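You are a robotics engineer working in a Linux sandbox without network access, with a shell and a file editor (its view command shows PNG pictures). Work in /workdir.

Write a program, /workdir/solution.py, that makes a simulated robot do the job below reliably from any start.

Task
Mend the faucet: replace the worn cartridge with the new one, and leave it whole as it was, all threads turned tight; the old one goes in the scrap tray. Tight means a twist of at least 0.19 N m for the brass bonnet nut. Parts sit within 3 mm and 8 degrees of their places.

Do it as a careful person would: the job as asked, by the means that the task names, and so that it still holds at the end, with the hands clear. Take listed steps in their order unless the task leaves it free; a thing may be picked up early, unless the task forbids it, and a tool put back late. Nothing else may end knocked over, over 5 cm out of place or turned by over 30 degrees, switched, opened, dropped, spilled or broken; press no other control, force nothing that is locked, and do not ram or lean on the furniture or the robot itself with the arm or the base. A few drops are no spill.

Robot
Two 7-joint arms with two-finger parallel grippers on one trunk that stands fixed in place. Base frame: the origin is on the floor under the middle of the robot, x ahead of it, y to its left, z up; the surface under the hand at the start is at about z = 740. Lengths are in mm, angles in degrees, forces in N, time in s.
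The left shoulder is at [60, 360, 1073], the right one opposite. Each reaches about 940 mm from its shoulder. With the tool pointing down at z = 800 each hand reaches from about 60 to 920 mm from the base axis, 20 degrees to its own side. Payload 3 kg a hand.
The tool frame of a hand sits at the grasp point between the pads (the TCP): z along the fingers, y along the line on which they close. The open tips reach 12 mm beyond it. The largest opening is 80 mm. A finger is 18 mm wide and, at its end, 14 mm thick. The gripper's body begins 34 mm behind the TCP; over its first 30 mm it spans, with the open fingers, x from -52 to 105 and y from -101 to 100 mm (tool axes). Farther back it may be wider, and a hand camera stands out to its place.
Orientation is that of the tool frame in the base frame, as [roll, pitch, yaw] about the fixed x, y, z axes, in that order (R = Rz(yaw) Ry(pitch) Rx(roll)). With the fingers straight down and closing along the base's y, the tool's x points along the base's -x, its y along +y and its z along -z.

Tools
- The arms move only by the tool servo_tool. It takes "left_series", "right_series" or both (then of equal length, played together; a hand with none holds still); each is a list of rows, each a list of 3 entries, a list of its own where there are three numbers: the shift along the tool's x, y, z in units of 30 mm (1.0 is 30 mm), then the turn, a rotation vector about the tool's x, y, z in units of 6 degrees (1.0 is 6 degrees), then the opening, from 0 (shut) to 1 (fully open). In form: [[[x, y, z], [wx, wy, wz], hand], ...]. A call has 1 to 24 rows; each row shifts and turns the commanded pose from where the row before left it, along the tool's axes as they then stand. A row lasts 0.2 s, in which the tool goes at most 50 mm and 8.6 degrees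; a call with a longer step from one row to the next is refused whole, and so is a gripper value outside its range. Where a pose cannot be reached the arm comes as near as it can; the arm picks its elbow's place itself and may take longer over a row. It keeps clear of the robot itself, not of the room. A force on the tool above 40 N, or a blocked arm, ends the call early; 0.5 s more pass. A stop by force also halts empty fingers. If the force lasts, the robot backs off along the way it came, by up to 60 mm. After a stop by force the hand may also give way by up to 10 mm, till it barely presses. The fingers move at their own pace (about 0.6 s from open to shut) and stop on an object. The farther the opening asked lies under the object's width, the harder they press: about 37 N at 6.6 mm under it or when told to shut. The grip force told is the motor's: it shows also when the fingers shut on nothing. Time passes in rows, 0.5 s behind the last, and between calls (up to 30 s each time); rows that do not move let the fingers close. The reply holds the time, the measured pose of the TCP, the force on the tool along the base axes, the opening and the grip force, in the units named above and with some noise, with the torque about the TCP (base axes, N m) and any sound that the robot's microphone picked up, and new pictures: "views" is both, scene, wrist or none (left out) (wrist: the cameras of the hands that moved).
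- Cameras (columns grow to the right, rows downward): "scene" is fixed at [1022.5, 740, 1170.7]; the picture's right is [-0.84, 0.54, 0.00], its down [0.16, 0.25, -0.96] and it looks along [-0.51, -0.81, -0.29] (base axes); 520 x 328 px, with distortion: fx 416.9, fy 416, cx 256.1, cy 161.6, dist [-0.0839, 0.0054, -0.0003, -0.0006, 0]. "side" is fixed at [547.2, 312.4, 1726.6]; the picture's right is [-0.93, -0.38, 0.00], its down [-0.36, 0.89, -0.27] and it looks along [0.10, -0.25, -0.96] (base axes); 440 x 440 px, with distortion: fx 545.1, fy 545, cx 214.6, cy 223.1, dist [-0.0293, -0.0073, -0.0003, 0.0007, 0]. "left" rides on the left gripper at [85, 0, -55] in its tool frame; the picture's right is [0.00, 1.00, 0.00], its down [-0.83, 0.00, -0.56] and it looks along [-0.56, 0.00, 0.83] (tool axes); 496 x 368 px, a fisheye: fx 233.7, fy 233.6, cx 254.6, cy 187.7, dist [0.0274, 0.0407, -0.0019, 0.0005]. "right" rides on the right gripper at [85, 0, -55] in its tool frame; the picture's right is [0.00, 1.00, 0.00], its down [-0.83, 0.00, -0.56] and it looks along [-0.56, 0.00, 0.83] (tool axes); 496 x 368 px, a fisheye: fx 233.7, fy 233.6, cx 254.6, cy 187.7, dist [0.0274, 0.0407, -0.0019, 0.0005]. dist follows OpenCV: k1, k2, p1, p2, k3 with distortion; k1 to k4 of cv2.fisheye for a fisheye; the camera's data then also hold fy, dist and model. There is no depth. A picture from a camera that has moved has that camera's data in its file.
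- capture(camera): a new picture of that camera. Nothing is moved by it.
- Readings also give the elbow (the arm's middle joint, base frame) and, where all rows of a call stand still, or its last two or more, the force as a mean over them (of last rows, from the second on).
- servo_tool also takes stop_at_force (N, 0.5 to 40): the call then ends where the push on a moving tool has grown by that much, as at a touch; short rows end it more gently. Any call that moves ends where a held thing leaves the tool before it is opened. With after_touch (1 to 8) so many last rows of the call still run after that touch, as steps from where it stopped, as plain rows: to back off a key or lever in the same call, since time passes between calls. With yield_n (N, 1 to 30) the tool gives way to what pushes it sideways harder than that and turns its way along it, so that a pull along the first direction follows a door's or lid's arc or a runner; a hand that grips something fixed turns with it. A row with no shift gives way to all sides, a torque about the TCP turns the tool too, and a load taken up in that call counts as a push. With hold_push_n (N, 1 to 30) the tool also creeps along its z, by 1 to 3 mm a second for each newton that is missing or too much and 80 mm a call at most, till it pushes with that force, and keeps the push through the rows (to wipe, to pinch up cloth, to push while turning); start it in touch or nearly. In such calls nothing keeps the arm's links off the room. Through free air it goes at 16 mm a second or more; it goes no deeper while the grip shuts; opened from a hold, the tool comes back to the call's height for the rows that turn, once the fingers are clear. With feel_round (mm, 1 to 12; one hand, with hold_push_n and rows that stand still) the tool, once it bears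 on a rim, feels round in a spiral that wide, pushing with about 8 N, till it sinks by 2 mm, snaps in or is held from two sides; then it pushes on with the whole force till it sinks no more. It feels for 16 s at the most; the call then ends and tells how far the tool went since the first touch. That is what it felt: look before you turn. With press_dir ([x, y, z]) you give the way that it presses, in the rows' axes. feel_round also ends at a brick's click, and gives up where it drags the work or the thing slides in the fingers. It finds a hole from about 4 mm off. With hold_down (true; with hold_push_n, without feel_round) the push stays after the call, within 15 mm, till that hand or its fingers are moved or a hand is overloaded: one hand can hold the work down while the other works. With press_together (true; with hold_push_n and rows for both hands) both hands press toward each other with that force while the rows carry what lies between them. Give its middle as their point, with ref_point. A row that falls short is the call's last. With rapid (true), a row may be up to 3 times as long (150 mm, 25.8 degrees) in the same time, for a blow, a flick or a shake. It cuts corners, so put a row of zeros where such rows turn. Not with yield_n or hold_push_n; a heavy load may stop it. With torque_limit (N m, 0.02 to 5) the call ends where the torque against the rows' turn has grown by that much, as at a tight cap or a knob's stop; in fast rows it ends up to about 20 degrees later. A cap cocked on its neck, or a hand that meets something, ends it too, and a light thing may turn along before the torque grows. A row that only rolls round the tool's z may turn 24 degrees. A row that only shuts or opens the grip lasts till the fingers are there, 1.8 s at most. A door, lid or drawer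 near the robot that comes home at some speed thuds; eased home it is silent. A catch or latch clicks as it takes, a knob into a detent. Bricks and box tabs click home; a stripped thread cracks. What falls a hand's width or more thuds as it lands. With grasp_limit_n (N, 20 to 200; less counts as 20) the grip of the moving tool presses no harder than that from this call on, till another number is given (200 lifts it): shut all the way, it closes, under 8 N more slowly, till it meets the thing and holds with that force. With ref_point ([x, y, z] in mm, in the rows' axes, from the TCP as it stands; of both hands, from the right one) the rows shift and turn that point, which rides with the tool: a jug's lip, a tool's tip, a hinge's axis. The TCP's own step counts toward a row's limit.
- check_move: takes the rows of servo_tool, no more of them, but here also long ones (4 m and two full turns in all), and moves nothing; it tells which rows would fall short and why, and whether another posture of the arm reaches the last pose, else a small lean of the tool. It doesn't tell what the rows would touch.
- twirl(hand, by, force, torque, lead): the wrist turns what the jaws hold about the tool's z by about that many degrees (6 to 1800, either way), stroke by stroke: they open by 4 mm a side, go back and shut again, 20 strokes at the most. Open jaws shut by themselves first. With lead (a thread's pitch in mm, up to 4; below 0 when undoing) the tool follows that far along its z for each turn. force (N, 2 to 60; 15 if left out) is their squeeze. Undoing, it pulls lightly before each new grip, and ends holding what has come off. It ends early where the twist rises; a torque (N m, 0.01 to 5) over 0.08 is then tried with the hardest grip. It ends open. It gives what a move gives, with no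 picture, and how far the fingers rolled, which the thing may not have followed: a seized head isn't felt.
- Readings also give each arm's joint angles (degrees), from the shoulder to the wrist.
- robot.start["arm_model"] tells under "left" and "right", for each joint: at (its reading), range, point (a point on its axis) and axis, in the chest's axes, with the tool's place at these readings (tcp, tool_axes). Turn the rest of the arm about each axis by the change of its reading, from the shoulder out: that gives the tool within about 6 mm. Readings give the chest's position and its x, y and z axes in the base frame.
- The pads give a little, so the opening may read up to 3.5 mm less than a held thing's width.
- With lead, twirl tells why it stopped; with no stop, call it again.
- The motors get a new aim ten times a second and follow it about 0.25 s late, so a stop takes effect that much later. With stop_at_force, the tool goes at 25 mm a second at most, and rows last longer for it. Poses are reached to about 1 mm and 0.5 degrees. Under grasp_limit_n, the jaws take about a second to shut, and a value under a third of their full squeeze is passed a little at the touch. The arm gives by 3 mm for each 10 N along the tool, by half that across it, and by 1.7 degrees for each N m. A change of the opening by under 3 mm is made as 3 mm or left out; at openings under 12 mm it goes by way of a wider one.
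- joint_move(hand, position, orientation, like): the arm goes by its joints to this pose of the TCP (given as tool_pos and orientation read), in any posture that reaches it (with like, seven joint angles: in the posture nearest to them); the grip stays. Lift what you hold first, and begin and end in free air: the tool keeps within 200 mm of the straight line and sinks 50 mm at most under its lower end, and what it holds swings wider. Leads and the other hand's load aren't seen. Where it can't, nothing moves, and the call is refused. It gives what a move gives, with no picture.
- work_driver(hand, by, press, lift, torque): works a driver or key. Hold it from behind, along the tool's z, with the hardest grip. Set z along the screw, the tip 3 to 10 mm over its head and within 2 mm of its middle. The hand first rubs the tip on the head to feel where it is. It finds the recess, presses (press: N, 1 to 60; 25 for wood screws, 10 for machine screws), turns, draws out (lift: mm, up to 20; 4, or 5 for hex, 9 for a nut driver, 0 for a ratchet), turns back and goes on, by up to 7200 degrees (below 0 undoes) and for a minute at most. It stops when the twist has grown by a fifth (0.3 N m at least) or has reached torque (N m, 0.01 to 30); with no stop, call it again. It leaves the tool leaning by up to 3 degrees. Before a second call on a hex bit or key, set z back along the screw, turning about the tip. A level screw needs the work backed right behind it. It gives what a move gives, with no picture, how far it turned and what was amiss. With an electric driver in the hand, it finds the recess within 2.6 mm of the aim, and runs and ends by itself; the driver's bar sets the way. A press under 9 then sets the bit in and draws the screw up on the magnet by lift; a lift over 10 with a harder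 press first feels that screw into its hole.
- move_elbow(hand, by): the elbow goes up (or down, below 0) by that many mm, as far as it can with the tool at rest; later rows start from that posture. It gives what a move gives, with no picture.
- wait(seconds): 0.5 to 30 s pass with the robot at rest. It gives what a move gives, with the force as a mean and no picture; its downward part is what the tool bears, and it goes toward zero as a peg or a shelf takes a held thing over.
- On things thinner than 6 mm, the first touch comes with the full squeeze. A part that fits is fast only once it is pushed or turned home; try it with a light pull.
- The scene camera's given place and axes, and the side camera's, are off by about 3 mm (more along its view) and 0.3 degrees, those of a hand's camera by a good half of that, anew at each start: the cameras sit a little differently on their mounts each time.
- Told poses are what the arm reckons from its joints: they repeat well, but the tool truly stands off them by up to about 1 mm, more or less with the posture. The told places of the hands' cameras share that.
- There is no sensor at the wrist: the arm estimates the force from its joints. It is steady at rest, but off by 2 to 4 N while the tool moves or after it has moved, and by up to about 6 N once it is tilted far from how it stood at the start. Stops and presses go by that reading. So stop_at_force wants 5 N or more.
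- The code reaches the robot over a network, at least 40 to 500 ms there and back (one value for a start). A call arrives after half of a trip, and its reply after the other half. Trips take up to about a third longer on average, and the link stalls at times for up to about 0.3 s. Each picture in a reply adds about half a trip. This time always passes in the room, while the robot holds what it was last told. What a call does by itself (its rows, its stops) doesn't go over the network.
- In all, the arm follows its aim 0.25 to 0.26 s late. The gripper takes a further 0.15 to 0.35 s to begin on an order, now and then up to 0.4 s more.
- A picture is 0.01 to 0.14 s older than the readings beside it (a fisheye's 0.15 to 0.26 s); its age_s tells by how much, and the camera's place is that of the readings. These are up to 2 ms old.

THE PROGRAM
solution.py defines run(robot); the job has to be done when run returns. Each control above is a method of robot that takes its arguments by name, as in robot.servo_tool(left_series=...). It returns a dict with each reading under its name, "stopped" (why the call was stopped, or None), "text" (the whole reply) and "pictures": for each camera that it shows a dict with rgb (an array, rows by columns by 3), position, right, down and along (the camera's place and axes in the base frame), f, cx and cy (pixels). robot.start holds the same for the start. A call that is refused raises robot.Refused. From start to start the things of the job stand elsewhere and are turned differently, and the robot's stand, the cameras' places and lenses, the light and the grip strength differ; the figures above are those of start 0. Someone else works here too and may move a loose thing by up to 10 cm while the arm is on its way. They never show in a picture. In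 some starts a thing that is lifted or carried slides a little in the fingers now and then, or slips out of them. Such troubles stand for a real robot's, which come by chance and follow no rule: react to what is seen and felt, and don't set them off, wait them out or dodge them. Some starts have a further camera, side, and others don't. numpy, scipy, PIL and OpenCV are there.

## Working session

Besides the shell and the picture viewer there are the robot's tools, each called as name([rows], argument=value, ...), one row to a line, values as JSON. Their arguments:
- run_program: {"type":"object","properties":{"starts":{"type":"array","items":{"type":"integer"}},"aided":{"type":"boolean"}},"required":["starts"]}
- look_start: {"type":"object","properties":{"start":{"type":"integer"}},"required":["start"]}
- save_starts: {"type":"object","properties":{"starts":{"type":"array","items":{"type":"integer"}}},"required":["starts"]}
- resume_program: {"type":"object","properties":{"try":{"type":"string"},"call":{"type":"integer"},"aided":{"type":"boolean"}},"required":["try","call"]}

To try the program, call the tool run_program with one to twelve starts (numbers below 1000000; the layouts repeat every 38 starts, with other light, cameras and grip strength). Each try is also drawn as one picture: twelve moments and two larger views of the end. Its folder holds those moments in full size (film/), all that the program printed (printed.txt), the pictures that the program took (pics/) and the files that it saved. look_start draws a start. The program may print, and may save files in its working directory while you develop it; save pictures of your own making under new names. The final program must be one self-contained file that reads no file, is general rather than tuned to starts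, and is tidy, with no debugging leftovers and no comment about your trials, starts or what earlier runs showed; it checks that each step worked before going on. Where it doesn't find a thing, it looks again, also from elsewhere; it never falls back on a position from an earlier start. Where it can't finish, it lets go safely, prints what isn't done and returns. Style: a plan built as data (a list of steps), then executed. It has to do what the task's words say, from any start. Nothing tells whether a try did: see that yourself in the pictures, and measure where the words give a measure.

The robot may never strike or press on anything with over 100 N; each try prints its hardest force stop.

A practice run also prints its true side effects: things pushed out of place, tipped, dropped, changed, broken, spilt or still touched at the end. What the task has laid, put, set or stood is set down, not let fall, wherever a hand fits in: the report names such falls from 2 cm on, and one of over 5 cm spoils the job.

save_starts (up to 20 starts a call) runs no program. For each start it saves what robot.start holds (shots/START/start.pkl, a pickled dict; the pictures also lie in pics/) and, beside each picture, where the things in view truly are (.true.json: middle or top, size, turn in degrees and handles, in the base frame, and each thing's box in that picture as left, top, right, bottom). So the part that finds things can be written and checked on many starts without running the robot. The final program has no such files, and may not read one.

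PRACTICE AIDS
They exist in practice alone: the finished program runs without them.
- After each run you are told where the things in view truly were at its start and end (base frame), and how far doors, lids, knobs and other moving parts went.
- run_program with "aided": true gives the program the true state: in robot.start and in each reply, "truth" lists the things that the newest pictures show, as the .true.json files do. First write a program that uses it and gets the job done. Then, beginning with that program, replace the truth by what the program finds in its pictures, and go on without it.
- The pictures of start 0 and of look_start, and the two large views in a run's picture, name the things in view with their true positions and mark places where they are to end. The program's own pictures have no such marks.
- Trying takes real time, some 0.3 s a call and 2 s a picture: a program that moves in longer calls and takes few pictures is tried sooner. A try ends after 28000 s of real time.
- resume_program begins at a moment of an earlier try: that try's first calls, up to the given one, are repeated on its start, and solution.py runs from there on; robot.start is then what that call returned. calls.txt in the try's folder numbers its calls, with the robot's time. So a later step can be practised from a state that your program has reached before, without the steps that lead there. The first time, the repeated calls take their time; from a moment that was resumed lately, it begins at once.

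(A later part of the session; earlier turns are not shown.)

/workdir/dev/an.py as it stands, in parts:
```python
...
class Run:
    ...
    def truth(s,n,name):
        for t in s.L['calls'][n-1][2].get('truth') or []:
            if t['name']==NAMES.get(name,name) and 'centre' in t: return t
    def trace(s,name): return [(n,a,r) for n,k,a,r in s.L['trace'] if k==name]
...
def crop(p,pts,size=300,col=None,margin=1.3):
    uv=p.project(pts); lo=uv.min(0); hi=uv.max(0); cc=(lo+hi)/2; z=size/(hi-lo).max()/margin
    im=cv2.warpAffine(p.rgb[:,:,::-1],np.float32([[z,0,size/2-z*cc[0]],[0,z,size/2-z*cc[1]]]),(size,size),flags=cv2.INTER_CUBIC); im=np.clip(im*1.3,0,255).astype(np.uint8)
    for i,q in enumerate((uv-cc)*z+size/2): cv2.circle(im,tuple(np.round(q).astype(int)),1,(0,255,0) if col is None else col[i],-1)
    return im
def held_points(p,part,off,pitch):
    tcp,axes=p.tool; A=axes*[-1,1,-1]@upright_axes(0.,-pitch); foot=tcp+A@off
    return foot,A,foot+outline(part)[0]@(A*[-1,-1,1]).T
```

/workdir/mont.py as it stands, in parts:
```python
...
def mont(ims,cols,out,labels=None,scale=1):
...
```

```bash
cd /workdir; cat > tr.sh <<'E'
#!/bin/bash
# tr.sh run from to
awk -v a=$2 -v b=$3 '{n=substr($1,2)+0} n>=a && n<=b' /workdir/runs/$1/trace.txt | grep -v "find_tray\|follow (, pic[0-9]*) -> False" | grep -v "${4:-find_standing (pic[0-9]*, [a-z ]*, arr(13, 13, 3)) -> (0\.[4-9]}" | sed 's/, arr([0-9, ]*)//g; s/stop_at_force/saf/; s/stopped in row/row/; s/(right hand)//; s/(left hand)//; s/torque_limit/tl/' | cut -c1-200
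E
chmod +x tr.sh; ./tr.sh 026_start0 185 402
```

```text
[185] find_standing (pic185, ring) -> (0.13, [ 555.58 -209.11  740.  ])
[185] find_standing (pic185, ring) -> (0.13, [ 555.6  -209.11  740.  ])
[186]    mv1 t360.7 [558.0, -204.7, 775.2] [-179.8, -0.1, 135.1] F[1.0, 2.0, 1.2] Tz0.05 g55.9   
[187]    mv6 t362.7 [557.4, -203.9, 754.7] [-179.8, -0.1, 135.1] F[0.9, 1.5, 0.6] Tz0.14 g55.9 {'saf': 7}  
[187] > grip (, ring)
[188]    mv1 t364.6 [557.4, -204.2, 754.6] [-179.9, -0.1, 134.7] F[1.5, 1.7, 0.2] Tz0.05 g32.7   
[189]    mv6 t366.6 [557.0, -204.2, 934.6] [-180.0, 0.0, 134.7] F[0.4, 0.3, -0.1] Tz-0.02 g32.7   
[190]    mv7 t368.8 [618.1, -59.7, 934.6] [-180.0, 0.2, 179.8] F[0.1, -0.4, 0.2] Tz0.12 g32.7   
[191] find_held (pic191, Hold(ring,[ -0.   -0.  -14.5],p0.0,y45.0), [618.1 -59.7 934.6]) -> (0.73, [  1.71   0.14 -14.93], -0.72) 0.7s
[191] Hold(ring,[  1.71   0.14 -14.93],p-0.7,y45.0)
[192]    mv1 t370.9 [618.3, -60.0, 935.5] [-179.8, -0.5, 179.8] F[1.1, 1.4, -0.2] Tz-0.05 g32.7   
[193]    mv17 t375.1 [615.6, -60.3, 870.5] [179.9, -0.9, 179.8] F[0.8, 1.6, 1.8] Tz-0.02 g32.7 {'saf': 7}  
[194]    mv1 t376.1 [615.9, -60.4, 869.8] [179.9, -0.9, 179.8] F[1.2, 0.6, 1.0] Tz0.01 g32.7   
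[195]    mv8 t377.4 [616.3, -60.2, 866.5] [179.9, -0.9, 179.8] F[1.3, 1.4, 0.3] Tz0.09 g32.7 {'saf': 7} STOP row 3 : force 
[196]    mv1 t378.5 [616.0, -60.3, 870.6] [179.9, -0.9, 179.8] F[1.2, 1.7, -1.2] Tz0.01 g32.7   
[197]    mv1 t379.5 [615.8, -59.9, 868.8] [-179.8, -0.5, 179.8] F[0.5, 1.6, -0.8] Tz0.04 g32.7   
[198]    mv8 t381.8 [617.7, -60.2, 854.7] [179.9, -0.9, 179.8] F[2.4, 1.4, 1.7] Tz0.07 g32.7 {'saf': 7} STOP row 8 : force 
[198] > check_seated (, ring)
[198] > release (, [618.24 -60.15 840.  ])
[199]    mv1 t383.2 [616.2, -60.4, 854.8] [179.9, -0.9, 179.8] F[1.5, 1.5, 1.4] Tz0.04 g48.5   
[200]    mv3 t384.6 [616.7, -60.0, 904.5] [179.9, -0.9, 179.8] F[1.0, 1.3, -1.3] Tz0.01 g48.5   
[201] find_standing (pic201, ring) -> (0.45, [618.32 -60.52 840.  ])
[201] STEP put the nut back
[201] > lower_onto_faucet (, nut)
[201] > take (, nut)
[202]    mv1 t386.6 [616.7, -61.0, 935.1] [179.9, -0.9, 179.8] F[1.2, 1.8, -0.4] Tz0.05 g70.6   
[202] best_pose (, nut, 15) -> ([499.37  59.11 772.  ], 59.78, 0.00)
[203]    mv10 t389.3 [499.5, 59.6, 934.9] [-179.6, 0.0, -120.3] F[1.8, 0.6, -1.2] Tz0.04 g70.6   
[205]    mv3 t391.5 [499.4, 58.9, 846.8] [179.9, 0.0, -120.4] F[0.4, 1.1, 0.4] Tz0.05 g70.6   
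[206]    mv10 t394.3 [499.9, 59.6, 808.1] [179.8, 0.0, -120.4] F[2.1, 1.0, 1.7] Tz0.06 g70.6 {'saf': 7}  
[208]    mv1 t395.9 [499.0, 60.2, 808.1] [179.9, 0.0, -120.4] F[2.1, 0.9, 1.9] Tz0.06 g70.6   
[209]    mv9 t398.5 [498.6, 59.4, 771.7] [179.8, 0.0, -120.4] F[0.3, 0.5, 1.1] Tz0.06 g70.6 {'saf': 7}  
[209] > grip (, nut)
[210]    mv1 t400.6 [498.6, 59.3, 771.8] [179.9, 0.0, -120.1] F[0.7, 0.3, 1.7] Tz0.01 g48.8   
[211]    mv5 t402.6 [498.5, 59.5, 935.4] [179.9, 0.0, -120.1] F[2.0, 0.4, -0.9] Tz-0.04 g48.8   
[212]    mv14 t406.2 [618.1, -59.2, 935.7] [-179.9, 0.3, 150.1] F[1.3, 0.8, -1.1] Tz0.09 g48.8   
[213] find_held (pic213, Hold(nut,[ -0.  -0. -32.],p0.0,y1515.0), [618.1 -59.2 935.7]) -> (0.71, [  1.06   0.24 -31.86], -0.15) 0.7s
[213] Hold(nut,[  1.06   0.24 -31.86],p-0.2,y1515.0)
[214]    mv1 t408.2 [618.7, -60.7, 934.8] [180.0, -0.2, 149.6] F[1.6, 2.3, -1.9] Tz0.09 g48.8   
[215]    mv15 t412.0 [617.1, -59.3, 876.0] [180.0, -0.2, 149.6] F[0.8, 1.4, -0.5] Tz0.03 g48.8 {'saf': 7}  
[216]    mv1 t413.1 [617.1, -59.3, 875.7] [180.0, -0.2, 149.6] F[1.1, 1.2, -0.5] Tz0.03 g48.8   
[217]    mv15 t416.3 [618.0, -59.8, 848.5] [-179.9, -0.2, 149.6] F[1.6, 0.8, 1.7] Tz-0.07 g48.8 {'saf': 7} STOP row 12 : force 
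[217] > release (, [618.24 -60.15 816.64])
[218]    mv1 t417.7 [617.0, -59.3, 848.7] [-179.9, -0.2, 150.1] F[2.2, 0.4, 0.7] Tz-0.07 g63.7   
[218] STEP tighten the nut
[219]    mv3 t419.1 [616.7, -59.5, 934.4] [-179.9, -0.3, 150.1] F[1.3, 1.0, -0.7] Tz0.01 g63.7   
[220]    mv24 t424.7 [617.4, -59.7, 935.6] [180.0, -0.1, -33.3] F[1.1, 0.3, -0.6] Tz0.02 g70.6   
[221]    mv7 t426.9 [616.8, -59.4, 935.6] [179.9, -0.4, 18.3] F[1.3, 1.0, -0.1] Tz-0.06 g70.6   
[222]    mv3 t428.3 [617.6, -60.4, 854.2] [-179.7, 0.0, 18.0] F[0.9, 0.7, 1.0] Tz0.04 g70.6   
[223]    mv1 t429.3 [617.6, -60.1, 849.4] [180.0, 0.3, 18.6] F[0.3, -0.5, 1.0] Tz0.0 g70.6   
[223] > grip (, nut)
[224]    mv1 t431.2 [617.8, -60.3, 849.2] [179.9, 0.3, 18.5] F[-0.3, 0.8, 0.2] Tz-0.01 g49.2   
[225]    mv1 t432.2 [617.8, -60.3, 849.2] [179.9, 0.3, 18.1] F[-0.4, -0.6, 3.6] Tz-0.02 g49.2   
[226]    mv24 t434.0 [617.8, -60.2, 849.1] [179.9, 0.2, -1.1] F[0.9, 0.8, 0.7] Tz-0.01 g49.2 {'tl': 0.12666666666666668} STOP row 5 : the torque grew by the amount asked; the commanded pose is now the
[227]    mv24 t440.4 [618.8, -59.8, 848.4] [179.9, 0.1, -131.2] F[3.1, 3.9, 0.4] Tz-0.02 g49.2 {'tl': 0.12666666666666668}  
[228]    mv19 t442.1 [618.8, -59.9, 848.3] [179.9, 0.1, -143.6] F[2.0, 0.8, 0.8] Tz-0.01 g49.2 {'tl': 0.12666666666666668} STOP row 3 : the torque grew by the amount asked; the commanded pose is now t
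[229]    mv17 t448.3 [618.6, -60.6, 848.1] [-180.0, 0.1, 128.4] F[2.0, 1.1, -0.9] Tz-0.05 g49.2 {'tl': 0.12666666666666668}  
[229] > release (, [618.24 -60.15 816.1 ])
[230]    mv1 t449.7 [618.6, -59.6, 848.8] [179.9, 0.1, 128.4] F[0.0, 0.5, -0.5] Tz-0.02 g63.2   
[231]    mv12 t453.0 [618.7, -60.0, 850.3] [-179.9, 0.2, 18.4] F[0.6, 0.6, 0.1] Tz-0.03 g63.2   
[232]    mv1 t454.0 [618.4, -60.1, 849.1] [180.0, 0.0, 18.2] F[1.3, 0.8, 0.3] Tz0.03 g63.2   
[232] > grip (, nut)
[233]    mv1 t456.0 [618.4, -60.0, 849.3] [180.0, 0.0, 18.2] F[1.4, 1.0, 0.3] Tz-0.01 g49.0   
[234]    mv1 t457.0 [618.4, -60.0, 849.3] [180.0, 0.0, 18.2] F[0.0, 0.0, 4.5] Tz0.01 g49.0   
[235]    mv24 t458.2 [618.4, -60.0, 849.3] [-180.0, 0.0, 14.8] F[2.2, 1.0, -0.4] Tz0.07 g49.0 {'tl': 0.12666666666666668} STOP row 3 : the torque grew by the amount asked; the commanded pose is now th
[236]    mv24 t465.4 [618.5, -60.0, 848.7] [179.9, 0.0, -115.6] F[1.6, 1.1, 0.2] Tz0.02 g49.0 {'tl': 0.12666666666666668}  
[237]    mv22 t469.4 [618.3, -60.2, 848.2] [179.9, -0.1, -171.5] F[0.7, 0.4, 0.0] Tz0.12 g49.0 {'tl': 0.12666666666666668} STOP row 12 : the torque grew by the amount asked; the commanded pose is now 
[238]    mv11 t472.8 [618.3, -60.3, 847.9] [-180.0, -0.1, 128.4] F[1.4, 1.3, 0.2] Tz0.03 g49.0 {'tl': 0.12666666666666668}  
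[238] > release (, [618.24 -60.15 815.9 ])
[239]    mv1 t474.2 [618.3, -60.3, 847.9] [-180.0, -0.1, 128.4] F[1.4, 1.3, 0.3] Tz0.08 g63.0   
[240]    mv12 t477.4 [618.1, -60.1, 852.4] [179.8, 0.0, 18.8] F[1.9, 2.3, 0.2] Tz-0.05 g63.0   
[241]    mv1 t478.4 [618.5, -60.4, 848.1] [179.8, 0.0, 18.3] F[0.9, 0.6, 0.1] Tz0.1 g63.0   
[241] > grip (, nut)
[242]    mv1 t480.3 [618.4, -60.2, 848.3] [-179.8, 0.3, 18.0] F[0.6, 0.7, 0.5] Tz0.04 g47.8   
[243]    mv1 t481.3 [618.4, -60.2, 848.3] [-179.8, 0.3, 18.0] F[0.1, 0.4, 2.8] Tz0.02 g47.8   
[244]    mv24 t486.7 [618.5, -60.2, 847.9] [-179.9, 0.3, -66.1] F[1.1, 1.1, 1.6] Tz0.1 g47.8 {'tl': 0.12666666666666668} STOP row 17 : the torque grew by the amount asked; the commanded pose is now th
[245]    mv24 t492.7 [618.5, -60.2, 847.2] [-179.9, 0.1, 163.8] F[0.7, 1.9, 0.4] Tz0.0 g47.8 {'tl': 0.12666666666666668}  
[246]    mv7 t495.4 [618.5, -60.2, 847.1] [-179.9, 0.1, 128.3] F[2.1, 2.7, 1.5] Tz-0.01 g47.8 {'tl': 0.12666666666666668}  
[246] > release (, [618.24 -60.15 815.1 ])
[247]    mv1 t496.8 [618.4, -60.2, 848.3] [179.6, -0.1, 128.3] F[1.5, 0.5, 1.0] Tz-0.06 g63.7   
[248]    mv12 t500.1 [618.4, -59.5, 850.5] [-179.6, 0.0, 18.7] F[0.7, 1.6, 0.5] Tz0.04 g63.7   
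[249]    mv1 t501.0 [618.2, -60.1, 847.3] [-179.8, -0.1, 18.2] F[1.2, 1.4, 1.1] Tz0.06 g63.7   
[249] > grip (, nut)
[250]    mv1 t502.9 [618.2, -59.9, 847.4] [-179.8, -0.1, 17.9] F[2.0, 0.6, 0.6] Tz0.07 g49.2   
[251]    mv1 t503.9 [618.2, -59.9, 847.4] [-179.8, -0.1, 17.9] F[1.2, 0.4, 2.6] Tz0.07 g49.2   
[252]    mv24 t509.9 [618.2, -60.1, 846.9] [-179.9, -0.1, -111.9] F[0.7, 0.7, 3.9] Tz-0.02 g49.2 {'tl': 0.12666666666666668}  
[253]    mv22 t512.9 [618.3, -60.2, 846.8] [-179.9, -0.2, -142.0] F[1.2, 1.9, 1.8] Tz0.06 g49.2 {'tl': 0.12666666666666668} STOP row 7 : the torque grew by the amount asked; the commanded pose is now 
[254]    mv17 t517.0 [618.4, -60.2, 846.4] [-179.8, -0.1, 128.0] F[2.3, -0.7, 0.5] Tz0.02 g49.2 {'tl': 0.12666666666666668}  
[254] > release (, [618.24 -60.15 814.4 ])
[255]    mv1 t518.5 [618.4, -60.2, 846.5] [-179.9, 0.0, 128.0] F[2.3, 0.0, 1.1] Tz0.07 g63.2   
[256]    mv12 t521.6 [618.6, -60.0, 849.0] [179.8, 0.0, 18.6] F[2.6, 1.5, 0.4] Tz0.04 g63.2   
[257]    mv1 t522.6 [618.1, -60.0, 846.8] [179.9, 0.1, 18.1] F[1.4, 0.8, 1.7] Tz0.09 g63.2   
[257] > grip (, nut)
[258]    mv1 t524.6 [618.1, -60.0, 846.9] [179.9, 0.1, 17.7] F[2.0, 1.1, 0.8] Tz0.11 g49.2   
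[259]    mv1 t525.6 [618.2, -60.0, 846.9] [179.9, 0.1, 17.7] F[0.4, 0.2, 4.8] Tz0.1 g49.2   
[260]    mv24 t530.7 [618.1, -60.0, 846.6] [179.8, 0.1, -49.2] F[1.8, 0.5, 1.1] Tz0.01 g49.2 {'tl': 0.12666666666666668} STOP row 14 : the torque grew by the amount asked; the commanded pose is now th
[261]    mv24 t531.8 [618.1, -60.0, 846.6] [179.8, 0.1, -50.7] F[1.7, 2.2, 0.1] Tz-0.24 g49.2 {'tl': 0.12666666666666668} STOP row 2 : the torque grew by the amount asked; the commanded pose is now th
[262]    mv24 t532.9 [618.1, -60.0, 846.6] [179.8, 0.1, -52.2] F[1.5, 2.1, -0.2] Tz-0.19 g49.2 {'tl': 0.12666666666666668} STOP row 2 : the torque grew by the amount asked; the commanded pose is now t
[263]    mv24 t534.1 [618.1, -60.0, 846.6] [179.8, 0.1, -53.9] F[0.6, 1.9, -0.1] Tz-0.24 g49.2 {'tl': 0.12666666666666668} STOP row 2 : the torque grew by the amount asked; the commanded pose is now t
[264]    mv24 t535.2 [618.1, -60.0, 846.6] [179.8, 0.1, -55.3] F[1.5, 1.6, 0.9] Tz-0.14 g49.2 {'tl': 0.12666666666666668} STOP row 2 : the torque grew by the amount asked; the commanded pose is now th
[265]    mv24 t536.3 [618.1, -60.0, 846.6] [179.8, 0.1, -56.3] F[1.5, 1.2, -0.4] Tz-0.21 g49.2 {'tl': 0.12666666666666668} STOP row 2 : the torque grew by the amount asked; the commanded pose is now t
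[266]    mv24 t537.4 [618.1, -60.0, 846.6] [179.8, 0.1, -57.2] F[2.0, 0.9, 0.8] Tz-0.17 g49.2 {'tl': 0.12666666666666668} STOP row 2 : the torque grew by the amount asked; the commanded pose is now th
[267]    mv24 t538.4 [618.1, -60.0, 846.6] [179.8, 0.1, -58.1] F[0.8, 1.1, 1.3] Tz-0.3 g49.2 {'tl': 0.12666666666666668} STOP row 2 : the torque grew by the amount asked; the commanded pose is now the
[268]    mv24 t539.6 [618.1, -60.0, 846.6] [179.8, 0.1, -59.3] F[1.2, 1.0, 0.2] Tz-0.19 g49.2 {'tl': 0.12666666666666668} STOP row 2 : the torque grew by the amount asked; the commanded pose is now th
[269]    mv24 t540.7 [618.2, -60.2, 846.6] [179.9, 0.1, -60.5] F[2.3, -1.1, 0.9] Tz-0.16 g49.2 {'tl': 0.12666666666666668} STOP row 2 : the torque grew by the amount asked; the commanded pose is now t
[270]    mv24 t541.8 [618.2, -60.2, 846.6] [179.9, 0.1, -61.6] F[0.7, 0.9, 1.4] Tz-0.24 g49.2 {'tl': 0.12666666666666668} STOP row 2 : the torque grew by the amount asked; the commanded pose is now th
[271]    mv24 t542.9 [618.2, -60.2, 846.6] [179.9, 0.2, -62.6] F[1.6, 1.2, -0.6] Tz-0.18 g49.5 {'tl': 0.12666666666666668} STOP row 2 : the torque grew by the amount asked; the commanded pose is now t
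[272]    mv24 t544.0 [618.2, -60.2, 846.6] [179.9, 0.2, -63.8] F[2.1, 2.5, -0.9] Tz-0.2 g49.5 {'tl': 0.12666666666666668} STOP row 2 : the torque grew by the amount asked; the commanded pose is now th
[273]    mv24 t545.1 [618.3, -60.2, 846.7] [179.9, 0.2, -64.8] F[2.8, -0.4, 0.7] Tz-0.17 g49.5 {'tl': 0.12666666666666668} STOP row 2 : the torque grew by the amount asked; the commanded pose is now t
[274]    mv24 t546.2 [618.2, -60.2, 846.7] [179.9, 0.2, -65.8] F[2.2, 1.5, 0.0] Tz-0.23 g49.5 {'tl': 0.12666666666666668} STOP row 2 : the torque grew by the amount asked; the commanded pose is now th
[275]    mv24 t547.3 [618.3, -60.3, 846.7] [179.9, 0.2, -67.1] F[1.6, 2.2, 1.0] Tz-0.17 g49.5 {'tl': 0.12666666666666668} STOP row 2 : the torque grew by the amount asked; the commanded pose is now th
[276]    mv24 t548.3 [618.3, -60.3, 846.7] [179.9, 0.2, -67.6] F[1.5, 0.6, 0.4] Tz-0.13 g49.5 {'tl': 0.12666666666666668} STOP row 2 : the torque grew by the amount asked; the commanded pose is now th
[277]    mv24 t549.4 [618.3, -60.4, 846.7] [179.9, 0.1, -68.2] F[1.3, 0.5, 1.1] Tz-0.2 g49.2 {'tl': 0.12666666666666668} STOP row 2 : the torque grew by the amount asked; the commanded pose is now the
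[278]    mv24 t550.5 [618.3, -60.4, 846.7] [179.9, 0.1, -69.2] F[1.1, 0.6, 1.8] Tz-0.26 g49.2 {'tl': 0.12666666666666668} STOP row 2 : the torque grew by the amount asked; the commanded pose is now th
[279]    mv24 t551.6 [618.7, -60.7, 847.0] [179.9, 0.1, -70.3] F[1.3, -0.2, -0.4] Tz-0.27 g49.2 {'tl': 0.12666666666666668} STOP row 2 : the torque grew by the amount asked; the commanded pose is now 
[280]    mv24 t552.7 [618.7, -60.7, 847.0] [179.9, 0.1, -71.7] F[2.5, 1.1, 0.2] Tz-0.33 g49.2 {'tl': 0.12666666666666668} STOP row 2 : the torque grew by the amount asked; the commanded pose is now th
[281]    mv24 t553.8 [618.7, -60.7, 847.1] [179.9, 0.2, -72.3] F[1.4, 2.1, 0.7] Tz-0.28 g49.0 {'tl': 0.12666666666666668} STOP row 2 : the torque grew by the amount asked; the commanded pose is now th
[282]    mv24 t555.0 [618.6, -60.7, 847.1] [179.9, 0.2, -73.8] F[0.0, 1.2, 0.7] Tz-0.28 g49.0 {'tl': 0.12666666666666668} STOP row 2 : the torque grew by the amount asked; the commanded pose is now th
[283]    mv24 t556.1 [618.7, -61.7, 846.9] [180.0, 0.2, -74.5] F[1.0, -0.9, 0.1] Tz-0.26 g48.5 {'tl': 0.12666666666666668} STOP row 2 : the torque grew by the amount asked; the commanded pose is now t
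[284]    mv24 t557.2 [618.7, -61.7, 846.9] [-180.0, 0.2, -75.6] F[-0.1, -0.1, -1.1] Tz-0.24 g48.5 {'tl': 0.12666666666666668} STOP row 2 : the torque grew by the amount asked; the commanded pose is no
[285]    mv24 t558.3 [618.7, -62.0, 846.9] [180.0, 0.2, -76.3] F[0.9, -0.7, 2.0] Tz-0.24 g48.3 {'tl': 0.12666666666666668} STOP row 2 : the torque grew by the amount asked; the commanded pose is now t
[286]    mv24 t559.4 [619.0, -63.0, 846.9] [180.0, 0.2, -77.3] F[2.7, -1.9, -0.1] Tz-0.13 g47.6 {'tl': 0.12666666666666668} STOP row 2 : the torque grew by the amount asked; the commanded pose is now 
[287]    mv24 t560.5 [619.0, -63.0, 846.9] [180.0, 0.2, -78.4] F[2.0, 1.1, 0.0] Tz-0.21 g47.6 {'tl': 0.12666666666666668} STOP row 2 : the torque grew by the amount asked; the commanded pose is now th
[288]    mv24 t561.6 [618.9, -63.1, 846.9] [-180.0, 0.2, -79.3] F[2.8, 2.9, 0.5] Tz-0.09 g47.6 {'tl': 0.12666666666666668} STOP row 2 : the torque grew by the amount asked; the commanded pose is now t
[289]    mv24 t562.7 [618.9, -63.1, 846.9] [180.0, 0.2, -80.7] F[1.6, 2.0, -0.1] Tz-0.23 g47.6 {'tl': 0.12666666666666668} STOP row 2 : the torque grew by the amount asked; the commanded pose is now t
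[290]    mv24 t563.8 [618.8, -63.1, 846.9] [179.9, 0.2, -81.1] F[0.8, 1.1, 0.2] Tz-0.17 g47.6 {'tl': 0.12666666666666668} STOP row 2 : the torque grew by the amount asked; the commanded pose is now th
< truncated lines 127-143 >
...he torque grew by the amount asked; the commanded pose is now t
[308]    mv24 t583.2 [618.8, -65.6, 847.1] [179.9, 0.3, -86.5] F[1.5, -2.0, -0.3] Tz-0.01 g48.1 {'tl': 0.12666666666666668} STOP row 2 : the torque grew by the amount asked; the commanded pose is now 
[309]    mv24 t584.3 [618.8, -65.8, 847.1] [179.9, 0.3, -86.8] F[0.4, 0.4, -1.4] Tz-0.04 g48.1 {'tl': 0.12666666666666668} STOP row 2 : the torque grew by the amount asked; the commanded pose is now t
[310]    mv24 t585.3 [618.9, -66.7, 847.2] [179.9, 0.3, -87.2] F[0.0, -2.2, 0.5] Tz-0.07 g48.1 {'tl': 0.12666666666666668} STOP row 2 : the torque grew by the amount asked; the commanded pose is now t
[311]    mv24 t586.4 [618.8, -66.5, 847.2] [179.9, 0.3, -87.7] F[1.1, 1.7, 0.4] Tz-0.08 g48.1 {'tl': 0.12666666666666668} STOP row 2 : the torque grew by the amount asked; the commanded pose is now th
[312]    mv24 t587.5 [618.8, -67.3, 846.9] [179.9, 0.4, -88.1] F[0.8, -0.5, -0.9] Tz-0.12 g48.1 {'tl': 0.12666666666666668} STOP row 2 : the torque grew by the amount asked; the commanded pose is now 
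[313]    mv24 t588.6 [618.7, -68.1, 847.1] [179.9, 0.3, -88.6] F[1.3, -0.6, 0.7] Tz-0.15 g48.1 {'tl': 0.12666666666666668} STOP row 2 : the torque grew by the amount asked; the commanded pose is now t
[314]    mv24 t589.7 [618.7, -69.3, 847.2] [179.9, 0.3, -89.4] F[-0.1, -1.5, 1.6] Tz-0.16 g48.3 {'tl': 0.12666666666666668} STOP row 2 : the torque grew by the amount asked; the commanded pose is now 
[315]    mv24 t590.7 [618.6, -70.0, 847.0] [179.9, 0.2, -90.1] F[0.1, -2.3, 0.4] Tz-0.14 g48.3 {'tl': 0.12666666666666668} STOP row 2 : the torque grew by the amount asked; the commanded pose is now t
[316]    mv24 t591.8 [618.6, -70.5, 847.0] [179.9, 0.2, -90.8] F[0.2, -1.5, -0.4] Tz-0.16 g48.1 {'tl': 0.12666666666666668} STOP row 2 : the torque grew by the amount asked; the commanded pose is now 
[317]    mv24 t592.9 [618.7, -71.1, 847.0] [179.9, 0.2, -91.6] F[1.9, -0.4, 0.8] Tz-0.26 g48.1 {'tl': 0.12666666666666668} STOP row 2 : the torque grew by the amount asked; the commanded pose is now t
[318]    mv24 t594.0 [618.1, -71.8, 847.3] [179.9, 0.2, -92.7] F[-1.6, -2.2, 0.4] Tz-0.22 g47.6 {'tl': 0.12666666666666668} STOP row 2 : the torque grew by the amount asked; the commanded pose is now 
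[319]    mv24 t595.2 [616.9, -75.1, 847.0] [179.9, 0.1, -94.9] F[-3.1, -7.4, 2.0] Tz-0.15 g45.8 {'tl': 0.12666666666666668} STOP row 2 : the torque grew by the amount asked; the commanded pose is now 
[320]    mv24 t596.3 [616.6, -77.8, 847.1] [179.8, 0.0, -95.4] F[-1.4, -7.2, 1.2] Tz-0.32 g44.4 {'tl': 0.12666666666666668} STOP row 2 : the torque grew by the amount asked; the commanded pose is now 
[320] PRINT While trying to tighten the nut: the nut slipped out of the jaws.
[321]    mv1 t598.6 [616.6, -77.7, 847.1] [179.9, 0.0, -95.4] F[2.8, 0.9, -0.8] Tz-0.03 g80.0   
[321] > search (, nut)
[322]    mv3 t600.0 [616.8, -75.7, 936.9] [179.8, 0.0, -95.0] F[0.9, 2.0, 0.2] Tz-0.01 g80.0   
[323]    mv17 t604.3 [618.2, -67.2, 936.1] [180.0, 0.0, 13.3] F[2.0, 0.9, 0.6] Tz0.11 g80.0   
[324] find_standing (pic324, nut) -> (0.62, [618.27 -59.94 812.  ])
[325]    mv1 t605.8 [618.0, -64.3, 935.3] [180.0, 0.0, 13.3] F[3.2, 0.5, 0.5] Tz0.04 g80.0   
[325] STEP tighten the nut
[326]    mv1 t607.3 [618.0, -61.8, 935.7] [-180.0, 0.0, 18.3] F[0.5, 1.4, 0.9] Tz0.09 g71.1   
[327]    mv3 t608.7 [617.7, -60.5, 850.1] [-180.0, 0.0, 18.2] F[2.5, 1.6, 0.4] Tz0.08 g71.1   
[328]    mv1 t609.7 [618.0, -59.9, 844.6] [180.0, 0.0, 18.3] F[1.6, 1.2, 0.3] Tz0.11 g71.1   
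[328] > grip (, nut)
[329]    mv1 t611.7 [618.0, -59.9, 844.7] [180.0, 0.0, 18.2] F[-1.5, 1.9, 0.9] Tz0.08 g49.2   
[330]    mv1 t612.7 [618.0, -59.9, 844.7] [180.0, 0.0, 18.2] F[-3.1, 1.1, 4.9] Tz0.09 g49.2   
[331]    mv24 t613.8 [618.0, -59.8, 844.7] [180.0, -0.1, 17.8] F[1.1, 3.2, 1.3] Tz-0.08 g49.0 {'tl': 0.12666666666666668} STOP row 2 : the torque grew by the amount asked; the commanded pose is now th
[332]    mv24 t614.9 [617.9, -59.9, 844.7] [180.0, 0.0, 16.7] F[1.5, 1.2, 0.8] Tz-0.17 g49.0 {'tl': 0.12666666666666668} STOP row 2 : the torque grew by the amount asked; the commanded pose is now the
[333]    mv24 t616.0 [617.6, -59.9, 844.8] [-180.0, 0.0, 16.1] F[-1.0, -0.4, 1.7] Tz-0.19 g48.8 {'tl': 0.12666666666666668} STOP row 2 : the torque grew by the amount asked; the commanded pose is now 
[334]    mv24 t617.2 [617.6, -59.9, 844.8] [-180.0, 0.0, 15.3] F[0.7, 1.8, 1.0] Tz-0.3 g48.8 {'tl': 0.12666666666666668} STOP row 2 : the torque grew by the amount asked; the commanded pose is now the
[335]    mv24 t618.3 [617.3, -60.2, 844.7] [180.0, 0.0, 14.6] F[0.7, 0.4, 0.3] Tz-0.19 g48.3 {'tl': 0.12666666666666668} STOP row 2 : the torque grew by the amount asked; the commanded pose is now the
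[336]    mv24 t619.4 [616.1, -60.5, 844.7] [-180.0, 0.0, 12.8] F[1.7, 1.7, 0.7] Tz-0.26 g47.8 {'tl': 0.12666666666666668} STOP row 2 : the torque grew by the amount asked; the commanded pose is now th
[337]    mv24 t620.5 [616.1, -60.5, 844.7] [-180.0, 0.0, 11.7] F[2.3, 1.1, 0.3] Tz-0.26 g47.8 {'tl': 0.12666666666666668} STOP row 2 : the torque grew by the amount asked; the commanded pose is now th
[338]    mv24 t621.6 [616.0, -60.5, 844.7] [180.0, 0.0, 10.6] F[1.4, 0.6, -0.7] Tz-0.19 g47.6 {'tl': 0.12666666666666668} STOP row 2 : the torque grew by the amount asked; the commanded pose is now th
[339]    mv24 t622.7 [616.0, -60.4, 844.7] [180.0, 0.0, 9.5] F[1.2, 1.1, 0.0] Tz-0.3 g47.6 {'tl': 0.12666666666666668} STOP row 2 : the torque grew by the amount asked; the commanded pose is now the m
[340]    mv24 t623.8 [615.9, -60.4, 844.7] [-180.0, 0.0, 8.6] F[0.4, 1.8, -0.1] Tz-0.07 g47.6 {'tl': 0.12666666666666668} STOP row 2 : the torque grew by the amount asked; the commanded pose is now th
[341]    mv24 t624.8 [615.8, -60.4, 844.7] [-180.0, 0.0, 8.3] F[2.7, 0.2, 1.4] Tz-0.09 g47.6 {'tl': 0.12666666666666668} STOP row 2 : the torque grew by the amount asked; the commanded pose is now the
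[342]    mv24 t625.9 [615.7, -60.4, 844.7] [180.0, 0.0, 7.4] F[2.0, 1.3, 0.7] Tz-0.3 g47.6 {'tl': 0.12666666666666668} STOP row 2 : the torque grew by the amount asked; the commanded pose is now the m
[343]    mv24 t627.0 [615.7, -60.3, 844.7] [-180.0, 0.0, 6.5] F[2.9, 1.4, 1.6] Tz0.04 g47.6 {'tl': 0.12666666666666668} STOP row 2 : the torque grew by the amount asked; the commanded pose is now the 
[344]    mv24 t628.1 [615.7, -60.3, 844.7] [-179.9, 0.0, 6.4] F[1.0, 1.7, -0.1] Tz0.11 g47.6 {'tl': 0.12666666666666668} STOP row 2 : the torque grew by the amount asked; the commanded pose is now the
[345]    mv24 t629.1 [615.7, -60.3, 844.7] [-179.9, 0.0, 6.4] F[0.7, 2.2, -0.7] Tz0.0 g47.6 {'tl': 0.12666666666666668} STOP row 2 : the torque grew by the amount asked; the commanded pose is now the 
[346]    mv24 t630.2 [615.7, -60.3, 844.7] [-179.9, -0.1, 6.3] F[2.6, 1.5, 1.1] Tz0.04 g47.6 {'tl': 0.12666666666666668} STOP row 2 : the torque grew by the amount asked; the commanded pose is now the
[347]    mv24 t631.2 [615.7, -60.3, 844.7] [-179.9, -0.1, 6.3] F[1.9, 1.8, 0.2] Tz0.04 g47.6 {'tl': 0.12666666666666668} STOP row 2 : the torque grew by the amount asked; the commanded pose is now the
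[348]    mv24 t632.3 [615.7, -60.3, 844.7] [-179.9, -0.1, 6.3] F[3.0, 0.3, 0.2] Tz0.07 g47.8 {'tl': 0.12666666666666668} STOP row 2 : the torque grew by the amount asked; the commanded pose is now the
[349]    mv24 t633.3 [615.8, -60.3, 844.7] [-179.9, -0.1, 6.3] F[1.7, 0.3, -1.2] Tz0.07 g47.8 {'tl': 0.12666666666666668} STOP row 2 : the torque grew by the amount asked; the commanded pose is now th
[350]    mv24 t634.3 [615.8, -60.3, 844.7] [-179.9, -0.1, 6.2] F[0.9, 0.6, 0.0] Tz0.02 g47.8 {'tl': 0.12666666666666668} STOP row 2 : the torque grew by the amount asked; the commanded pose is now the
[351]    mv24 t635.4 [615.8, -60.3, 844.7] [-179.9, -0.1, 6.2] F[1.4, 0.7, 0.6] Tz-0.06 g47.8 {'tl': 0.12666666666666668} STOP row 2 : the torque grew by the amount asked; the commanded pose is now th
[352]    mv24 t636.5 [615.8, -60.3, 844.7] [-179.9, -0.1, 6.2] F[2.4, 1.3, -0.9] Tz0.1 g47.8 {'tl': 0.12666666666666668} STOP row 2 : the torque grew by the amount asked; the commanded pose is now the
[353]    mv24 t637.5 [615.8, -60.3, 844.7] [-179.9, -0.1, 6.2] F[1.1, 0.3, 0.4] Tz0.1 g47.8 {'tl': 0.12666666666666668} STOP row 2 : the torque grew by the amount asked; the commanded pose is now the 
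[354]    mv24 t638.6 [615.8, -60.3, 844.7] [-179.9, -0.1, 6.2] F[2.0, 2.0, -0.5] Tz0.15 g47.8 {'tl': 0.12666666666666668} STOP row 2 : the torque grew by the amount asked; the commanded pose is now th
[355]    mv2 t639.8 [615.8, -60.3, 844.7] [-179.9, -0.1, 6.2] F[2.2, 1.1, -0.5] Tz0.93 g47.8   
[355] > check_seated (, nut)
[355] > release (, [618.24 -60.15 812.  ])
[356]    mv1 t641.0 [615.8, -60.3, 844.7] [-179.9, -0.1, 4.6] F[2.2, 1.3, -0.3] Tz0.06 g63.7   
[357]    mv3 t642.4 [615.6, -60.3, 894.7] [-179.9, -0.1, 4.6] F[2.4, 1.9, 0.7] Tz-0.02 g63.7   
[358] find_standing (pic358, nut) -> (0.61, [617.95 -60.26 812.  ])
[358] STEP push the dome back on
[358] > lower_onto_faucet (, dome)
[358] > take (, dome)
[359]    mv2 t644.0 [617.3, -60.1, 935.6] [-179.9, -0.1, 4.7] F[0.8, 1.1, -1.2] Tz-0.1 g77.7   
[359] best_pose (, dome, 15) -> ([ 546.68 -156.35  778.  ], 14.78, 8.00)
[360]    mv24 t649.6 [524.4, -163.0, 935.8] [179.8, 7.9, -165.3] F[1.9, 1.3, -0.3] Tz-0.03 g77.7   
[362]    mv3 t651.6 [536.9, -158.9, 847.3] [-179.8, 8.0, -165.2] F[1.2, 0.2, 0.7] Tz-0.03 g77.7   
[363]    mv9 t654.2 [541.6, -157.3, 814.9] [-179.8, 8.0, -165.2] F[1.5, 0.7, 1.6] Tz0.04 g77.7 {'saf': 7}  
[364] find_standing (pic364, worn cartridge) -> (0.31, [602.35 103.11 744.  ])
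[364] find_standing (pic364, worn cartridge) -> (0.31, [602.28 102.95 744.  ])
[365]    mv1 t656.0 [541.7, -157.5, 815.1] [-179.8, 8.0, -165.2] F[1.5, 0.4, 1.5] Tz0.05 g77.7   
[366]    mv10 t658.8 [545.7, -156.6, 778.5] [-179.8, 8.0, -165.2] F[0.6, 1.7, 1.4] Tz0.0 g77.7 {'saf': 7}  
[366] > grip (, dome)
[367]    mv1 t660.8 [545.4, -156.1, 778.6] [179.9, 7.8, -165.3] F[1.2, 1.3, 0.5] Tz0.02 g55.7   
[368]    mv5 t662.6 [524.4, -162.8, 935.2] [179.9, 8.0, -165.3] F[2.0, 1.2, -0.6] Tz0.09 g55.7   
[369]    mv9 t665.2 [617.8, -60.2, 935.4] [-179.9, 8.3, -105.3] F[1.0, 0.0, -0.1] Tz0.0 g55.2   
[370] find_held (pic370, Hold(dome,[ -0.  -0. -38.],p8.0,y-30.0), [617.8 -60.2 935.4]) -> (0.56, [  1.98  -0.21 -38.98], 7.53) 0.9s
[370] Hold(dome,[  1.98  -0.21 -38.98],p7.5,y-30.0)
[371]    mv1 t667.6 [618.4, -59.9, 934.7] [179.9, 7.6, -105.1] F[0.6, 0.5, -0.4] Tz0.02 g55.2   
[372]    mv10 t670.5 [617.8, -62.3, 897.8] [179.9, 7.6, -105.1] F[1.2, 0.6, 0.6] Tz0.14 g55.2 {'saf': 7}  
[373]    mv1 t671.5 [617.7, -62.2, 896.7] [179.9, 7.6, -105.1] F[1.4, 1.2, 0.9] Tz0.12 g55.2   
[374]    mv22 t676.7 [618.3, -61.7, 850.3] [179.9, 7.6, -105.1] F[1.1, 0.7, 2.3] Tz-0.02 g55.2 {'saf': 7} STOP row 22 : force 
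[375]    mv18 t680.0 [617.7, -62.1, 848.7] [-179.7, 7.8, -105.0] F[1.9, 1.0, 2.0] Tz0.04 g55.2 {'saf': 26} STOP row 12 : force ['heard: snap']
[375] > check_seated (, dome)
[375] > release (, [618.24 -60.15 810.  ])
[376]    mv1 t681.1 [617.7, -62.0, 848.8] [-179.8, 7.4, -105.0] F[1.7, 0.5, 0.9] Tz-0.01 g71.1   
[377]    mv3 t682.5 [617.7, -62.0, 898.1] [-179.8, 7.4, -105.0] F[0.9, -0.2, -0.3] Tz-0.07 g71.1   
[378] find_standing (pic378, dome) -> (0.51, [618.49 -60.39 810.  ])
[378] STEP push the lever back on
[378] > lower_onto_faucet (, lever)
[378] > take (, lever)
[379]    mv2 t684.2 [618.1, -61.7, 935.6] [-179.8, 7.4, -105.0] F[1.1, 1.3, 0.1] Tz-0.03 g68.1   
[379] best_pose (, lever, 15) -> ([ 486.58 -119.55  761.  ], 84.77, 0.00)
[380]    mv6 t686.2 [486.3, -119.3, 934.7] [179.8, 0.2, -95.4] F[1.7, 0.8, 0.7] Tz0.0 g68.1   
[382]    mv3 t688.2 [485.8, -119.1, 847.0] [-179.9, -0.2, -95.4] F[0.6, 1.0, 2.0] Tz0.04 g68.1   
[383]    mv10 t691.0 [486.7, -119.0, 808.1] [-179.9, -0.2, -95.4] F[1.2, 0.4, 1.2] Tz0.06 g68.1 {'saf': 7}  
[385]    mv1 t692.7 [486.1, -119.9, 808.7] [-179.9, -0.2, -95.4] F[1.1, 1.4, 0.8] Tz0.08 g68.1   
[386]    mv12 t695.9 [486.2, -120.5, 760.5] [179.6, 0.0, -95.4] F[2.2, -0.1, 2.0] Tz0.02 g68.1 {'saf': 7}  
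[386] > grip (, lever)
[387]    mv1 t698.0 [486.3, -120.5, 760.7] [179.7, 0.1, -95.4] F[2.4, 0.0, 1.8] Tz0.01 g45.3   
[388]    mv5 t699.7 [486.6, -120.9, 935.0] [179.7, 0.1, -95.4] F[3.4, 1.2, 0.1] Tz0.01 g45.3   
[389]    mv7 t701.9 [617.9, -59.8, 934.8] [-179.9, 0.3, -135.0] F[1.0, 1.1, -0.8] Tz0.1 g45.3   
[390] find_held (pic390, Hold(lever,[ -0.  -0. -21.],p0.0,y-0.0), [617.9 -59.8 934.8]) -> (0.42, [  0.43   0.09 -20.45], 1.93) 0.6s
[390] peak_yaw (arr(360,)) -> 330.92
[390] Hold(lever,[  0.43   0.09 -20.45],p1.9,y330.9)
[390] > take (, lever)
[391]    mv5 t704.7 [618.4, -59.6, 935.2] [179.9, 1.8, -106.2] F[1.3, 0.5, -0.5] Tz-0.1 g45.3   
[392] find_held (pic392, Hold(lever,[  0.43   0.09 -20.45],p1.9,y330.9), [618.4 -59.6 935.2]) -> (0.47, [  0.45   0.03 -20.58], 1.07) 0.6s
[392] peak_yaw (arr(360,)) -> 2.23
[392] Hold(lever,[  0.45   0.03 -20.58],p1.1,y2.2)
[392] > take (, lever)
[393]    mv6 t707.7 [618.3, -60.5, 934.8] [179.8, 0.7, -137.2] F[0.1, 0.5, -1.8] Tz0.05 g45.3   
[394] find_held (pic394, Hold(lever,[  0.45   0.03 -20.58],p1.1,y2.2), [618.3 -60.5 934.8]) -> (0.44, [  0.39  -0.03 -20.3 ], 2.00) 0.6s
[394] peak_yaw (arr(360,)) -> 331.54
[394] Hold(lever,[  0.39  -0.03 -20.3 ],p2.0,y331.5)
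[394] > take (, lever)
[395]    mv6 t710.7 [618.1, -60.6, 934.8] [-179.8, 1.9, -107.1] F[1.2, 1.5, 0.6] Tz0.01 g45.3   
[396] find_held (pic396, Hold(lever,[  0.39  -0.03 -20.3 ],p2.0,y331.5), [618.1 -60.6 934.8]) -> (0.47, [  0.36  -0.   -20.66], 1.19) 0.6s
[396] peak_yaw (arr(360,)) -> 1.74
[396] Hold(lever,[  0.36  -0.   -20.66],p1.2,y1.7)
[396] > take (, lever)
[397]    mv6 t713.7 [619.1, -60.4, 935.5] [-179.9, 1.4, -137.0] F[1.2, 0.3, -0.8] Tz0.02 g45.3   
[398] find_held (pic398, Hold(lever,[  0.36  -0.   -20.66],p1.2,y1.7), [619.1 -60.4 935.5]) -> (0.44, [  0.44   0.21 -20.83], -0.56) 0.5s
[398] peak_yaw (arr(360,)) -> 342.57
[398] Hold(lever,[  0.44   0.21 -20.83],p-0.6,y342.6)
[398] > take (, lever)
[399]    mv4 t716.2 [618.1, -60.6, 934.5] [179.8, -0.5, -117.9] F[1.3, 1.6, -1.6] Tz0.02 g45.3   
[400] find_held (pic400, Hold(lever,[  0.44   0.21 -20.83],p-0.6,y342.6), [618.1 -60.6 934.5]) -> (0.50, [  0.44   0.18 -20.57], -0.02) 0.6s
[400] peak_yaw (arr(360,)) -> 12.55
[400] Hold(lever,[  0.44   0.18 -20.57],p-0.0,y12.5)
[400] PRINT While trying to push the lever back on: the lever does not stay straight in the jaws.
[400] STEP push the lever back on
[400] > lower_onto_faucet (, lever)
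[400] > take (, lever)
[401]    mv5 t719.1 [617.7, -60.5, 935.0] [-179.9, -0.1, -147.5] F[0.5, 1.1, 0.4] Tz0.11 g45.3   
[402] find_held (pic402, Hold(lever,[  0.44   0.18 -20.57],p-0.0,y12.5), [617.7 -60.5 935. ]) -> (0.43, [  0.53   0.19 -20.88], -0.30) 0.6s
[402] peak_yaw (arr(360,)) -> 347.50
[402] Hold(lever,[  0.53   0.19 -20.88],p-0.3,y347.5)
[402] > take (, lever)
```

```bash
cd /workdir; cat > t22.py <<'E'
from dev.an import *
r=Run('026_start0'); ims=[];lab=[]
for n,a,(sc,off,pitch) in r.trace('find_held'):
    part=PARTS[a[1].part.name]
    if part is not LEVER or len(ims)>=8: continue
    p=r.pic(n); foot,A,P=held_points(p,part,off,pitch); t=r.truth(n,part.name)
    ims.append(cv2.resize(p.rgb[:,:,::-1],(400,297))); lab.append(f"{n} {t['yaw']}")
    ims.append(crop(p,P,300)[:297]); ims[-1]=np.pad(ims[-1],((0,0),(0,100),(0,0))); lab.append(n)
mont(ims,4,'view/a.png',lab)
E
python t22.py
```

```text
(no output)
```

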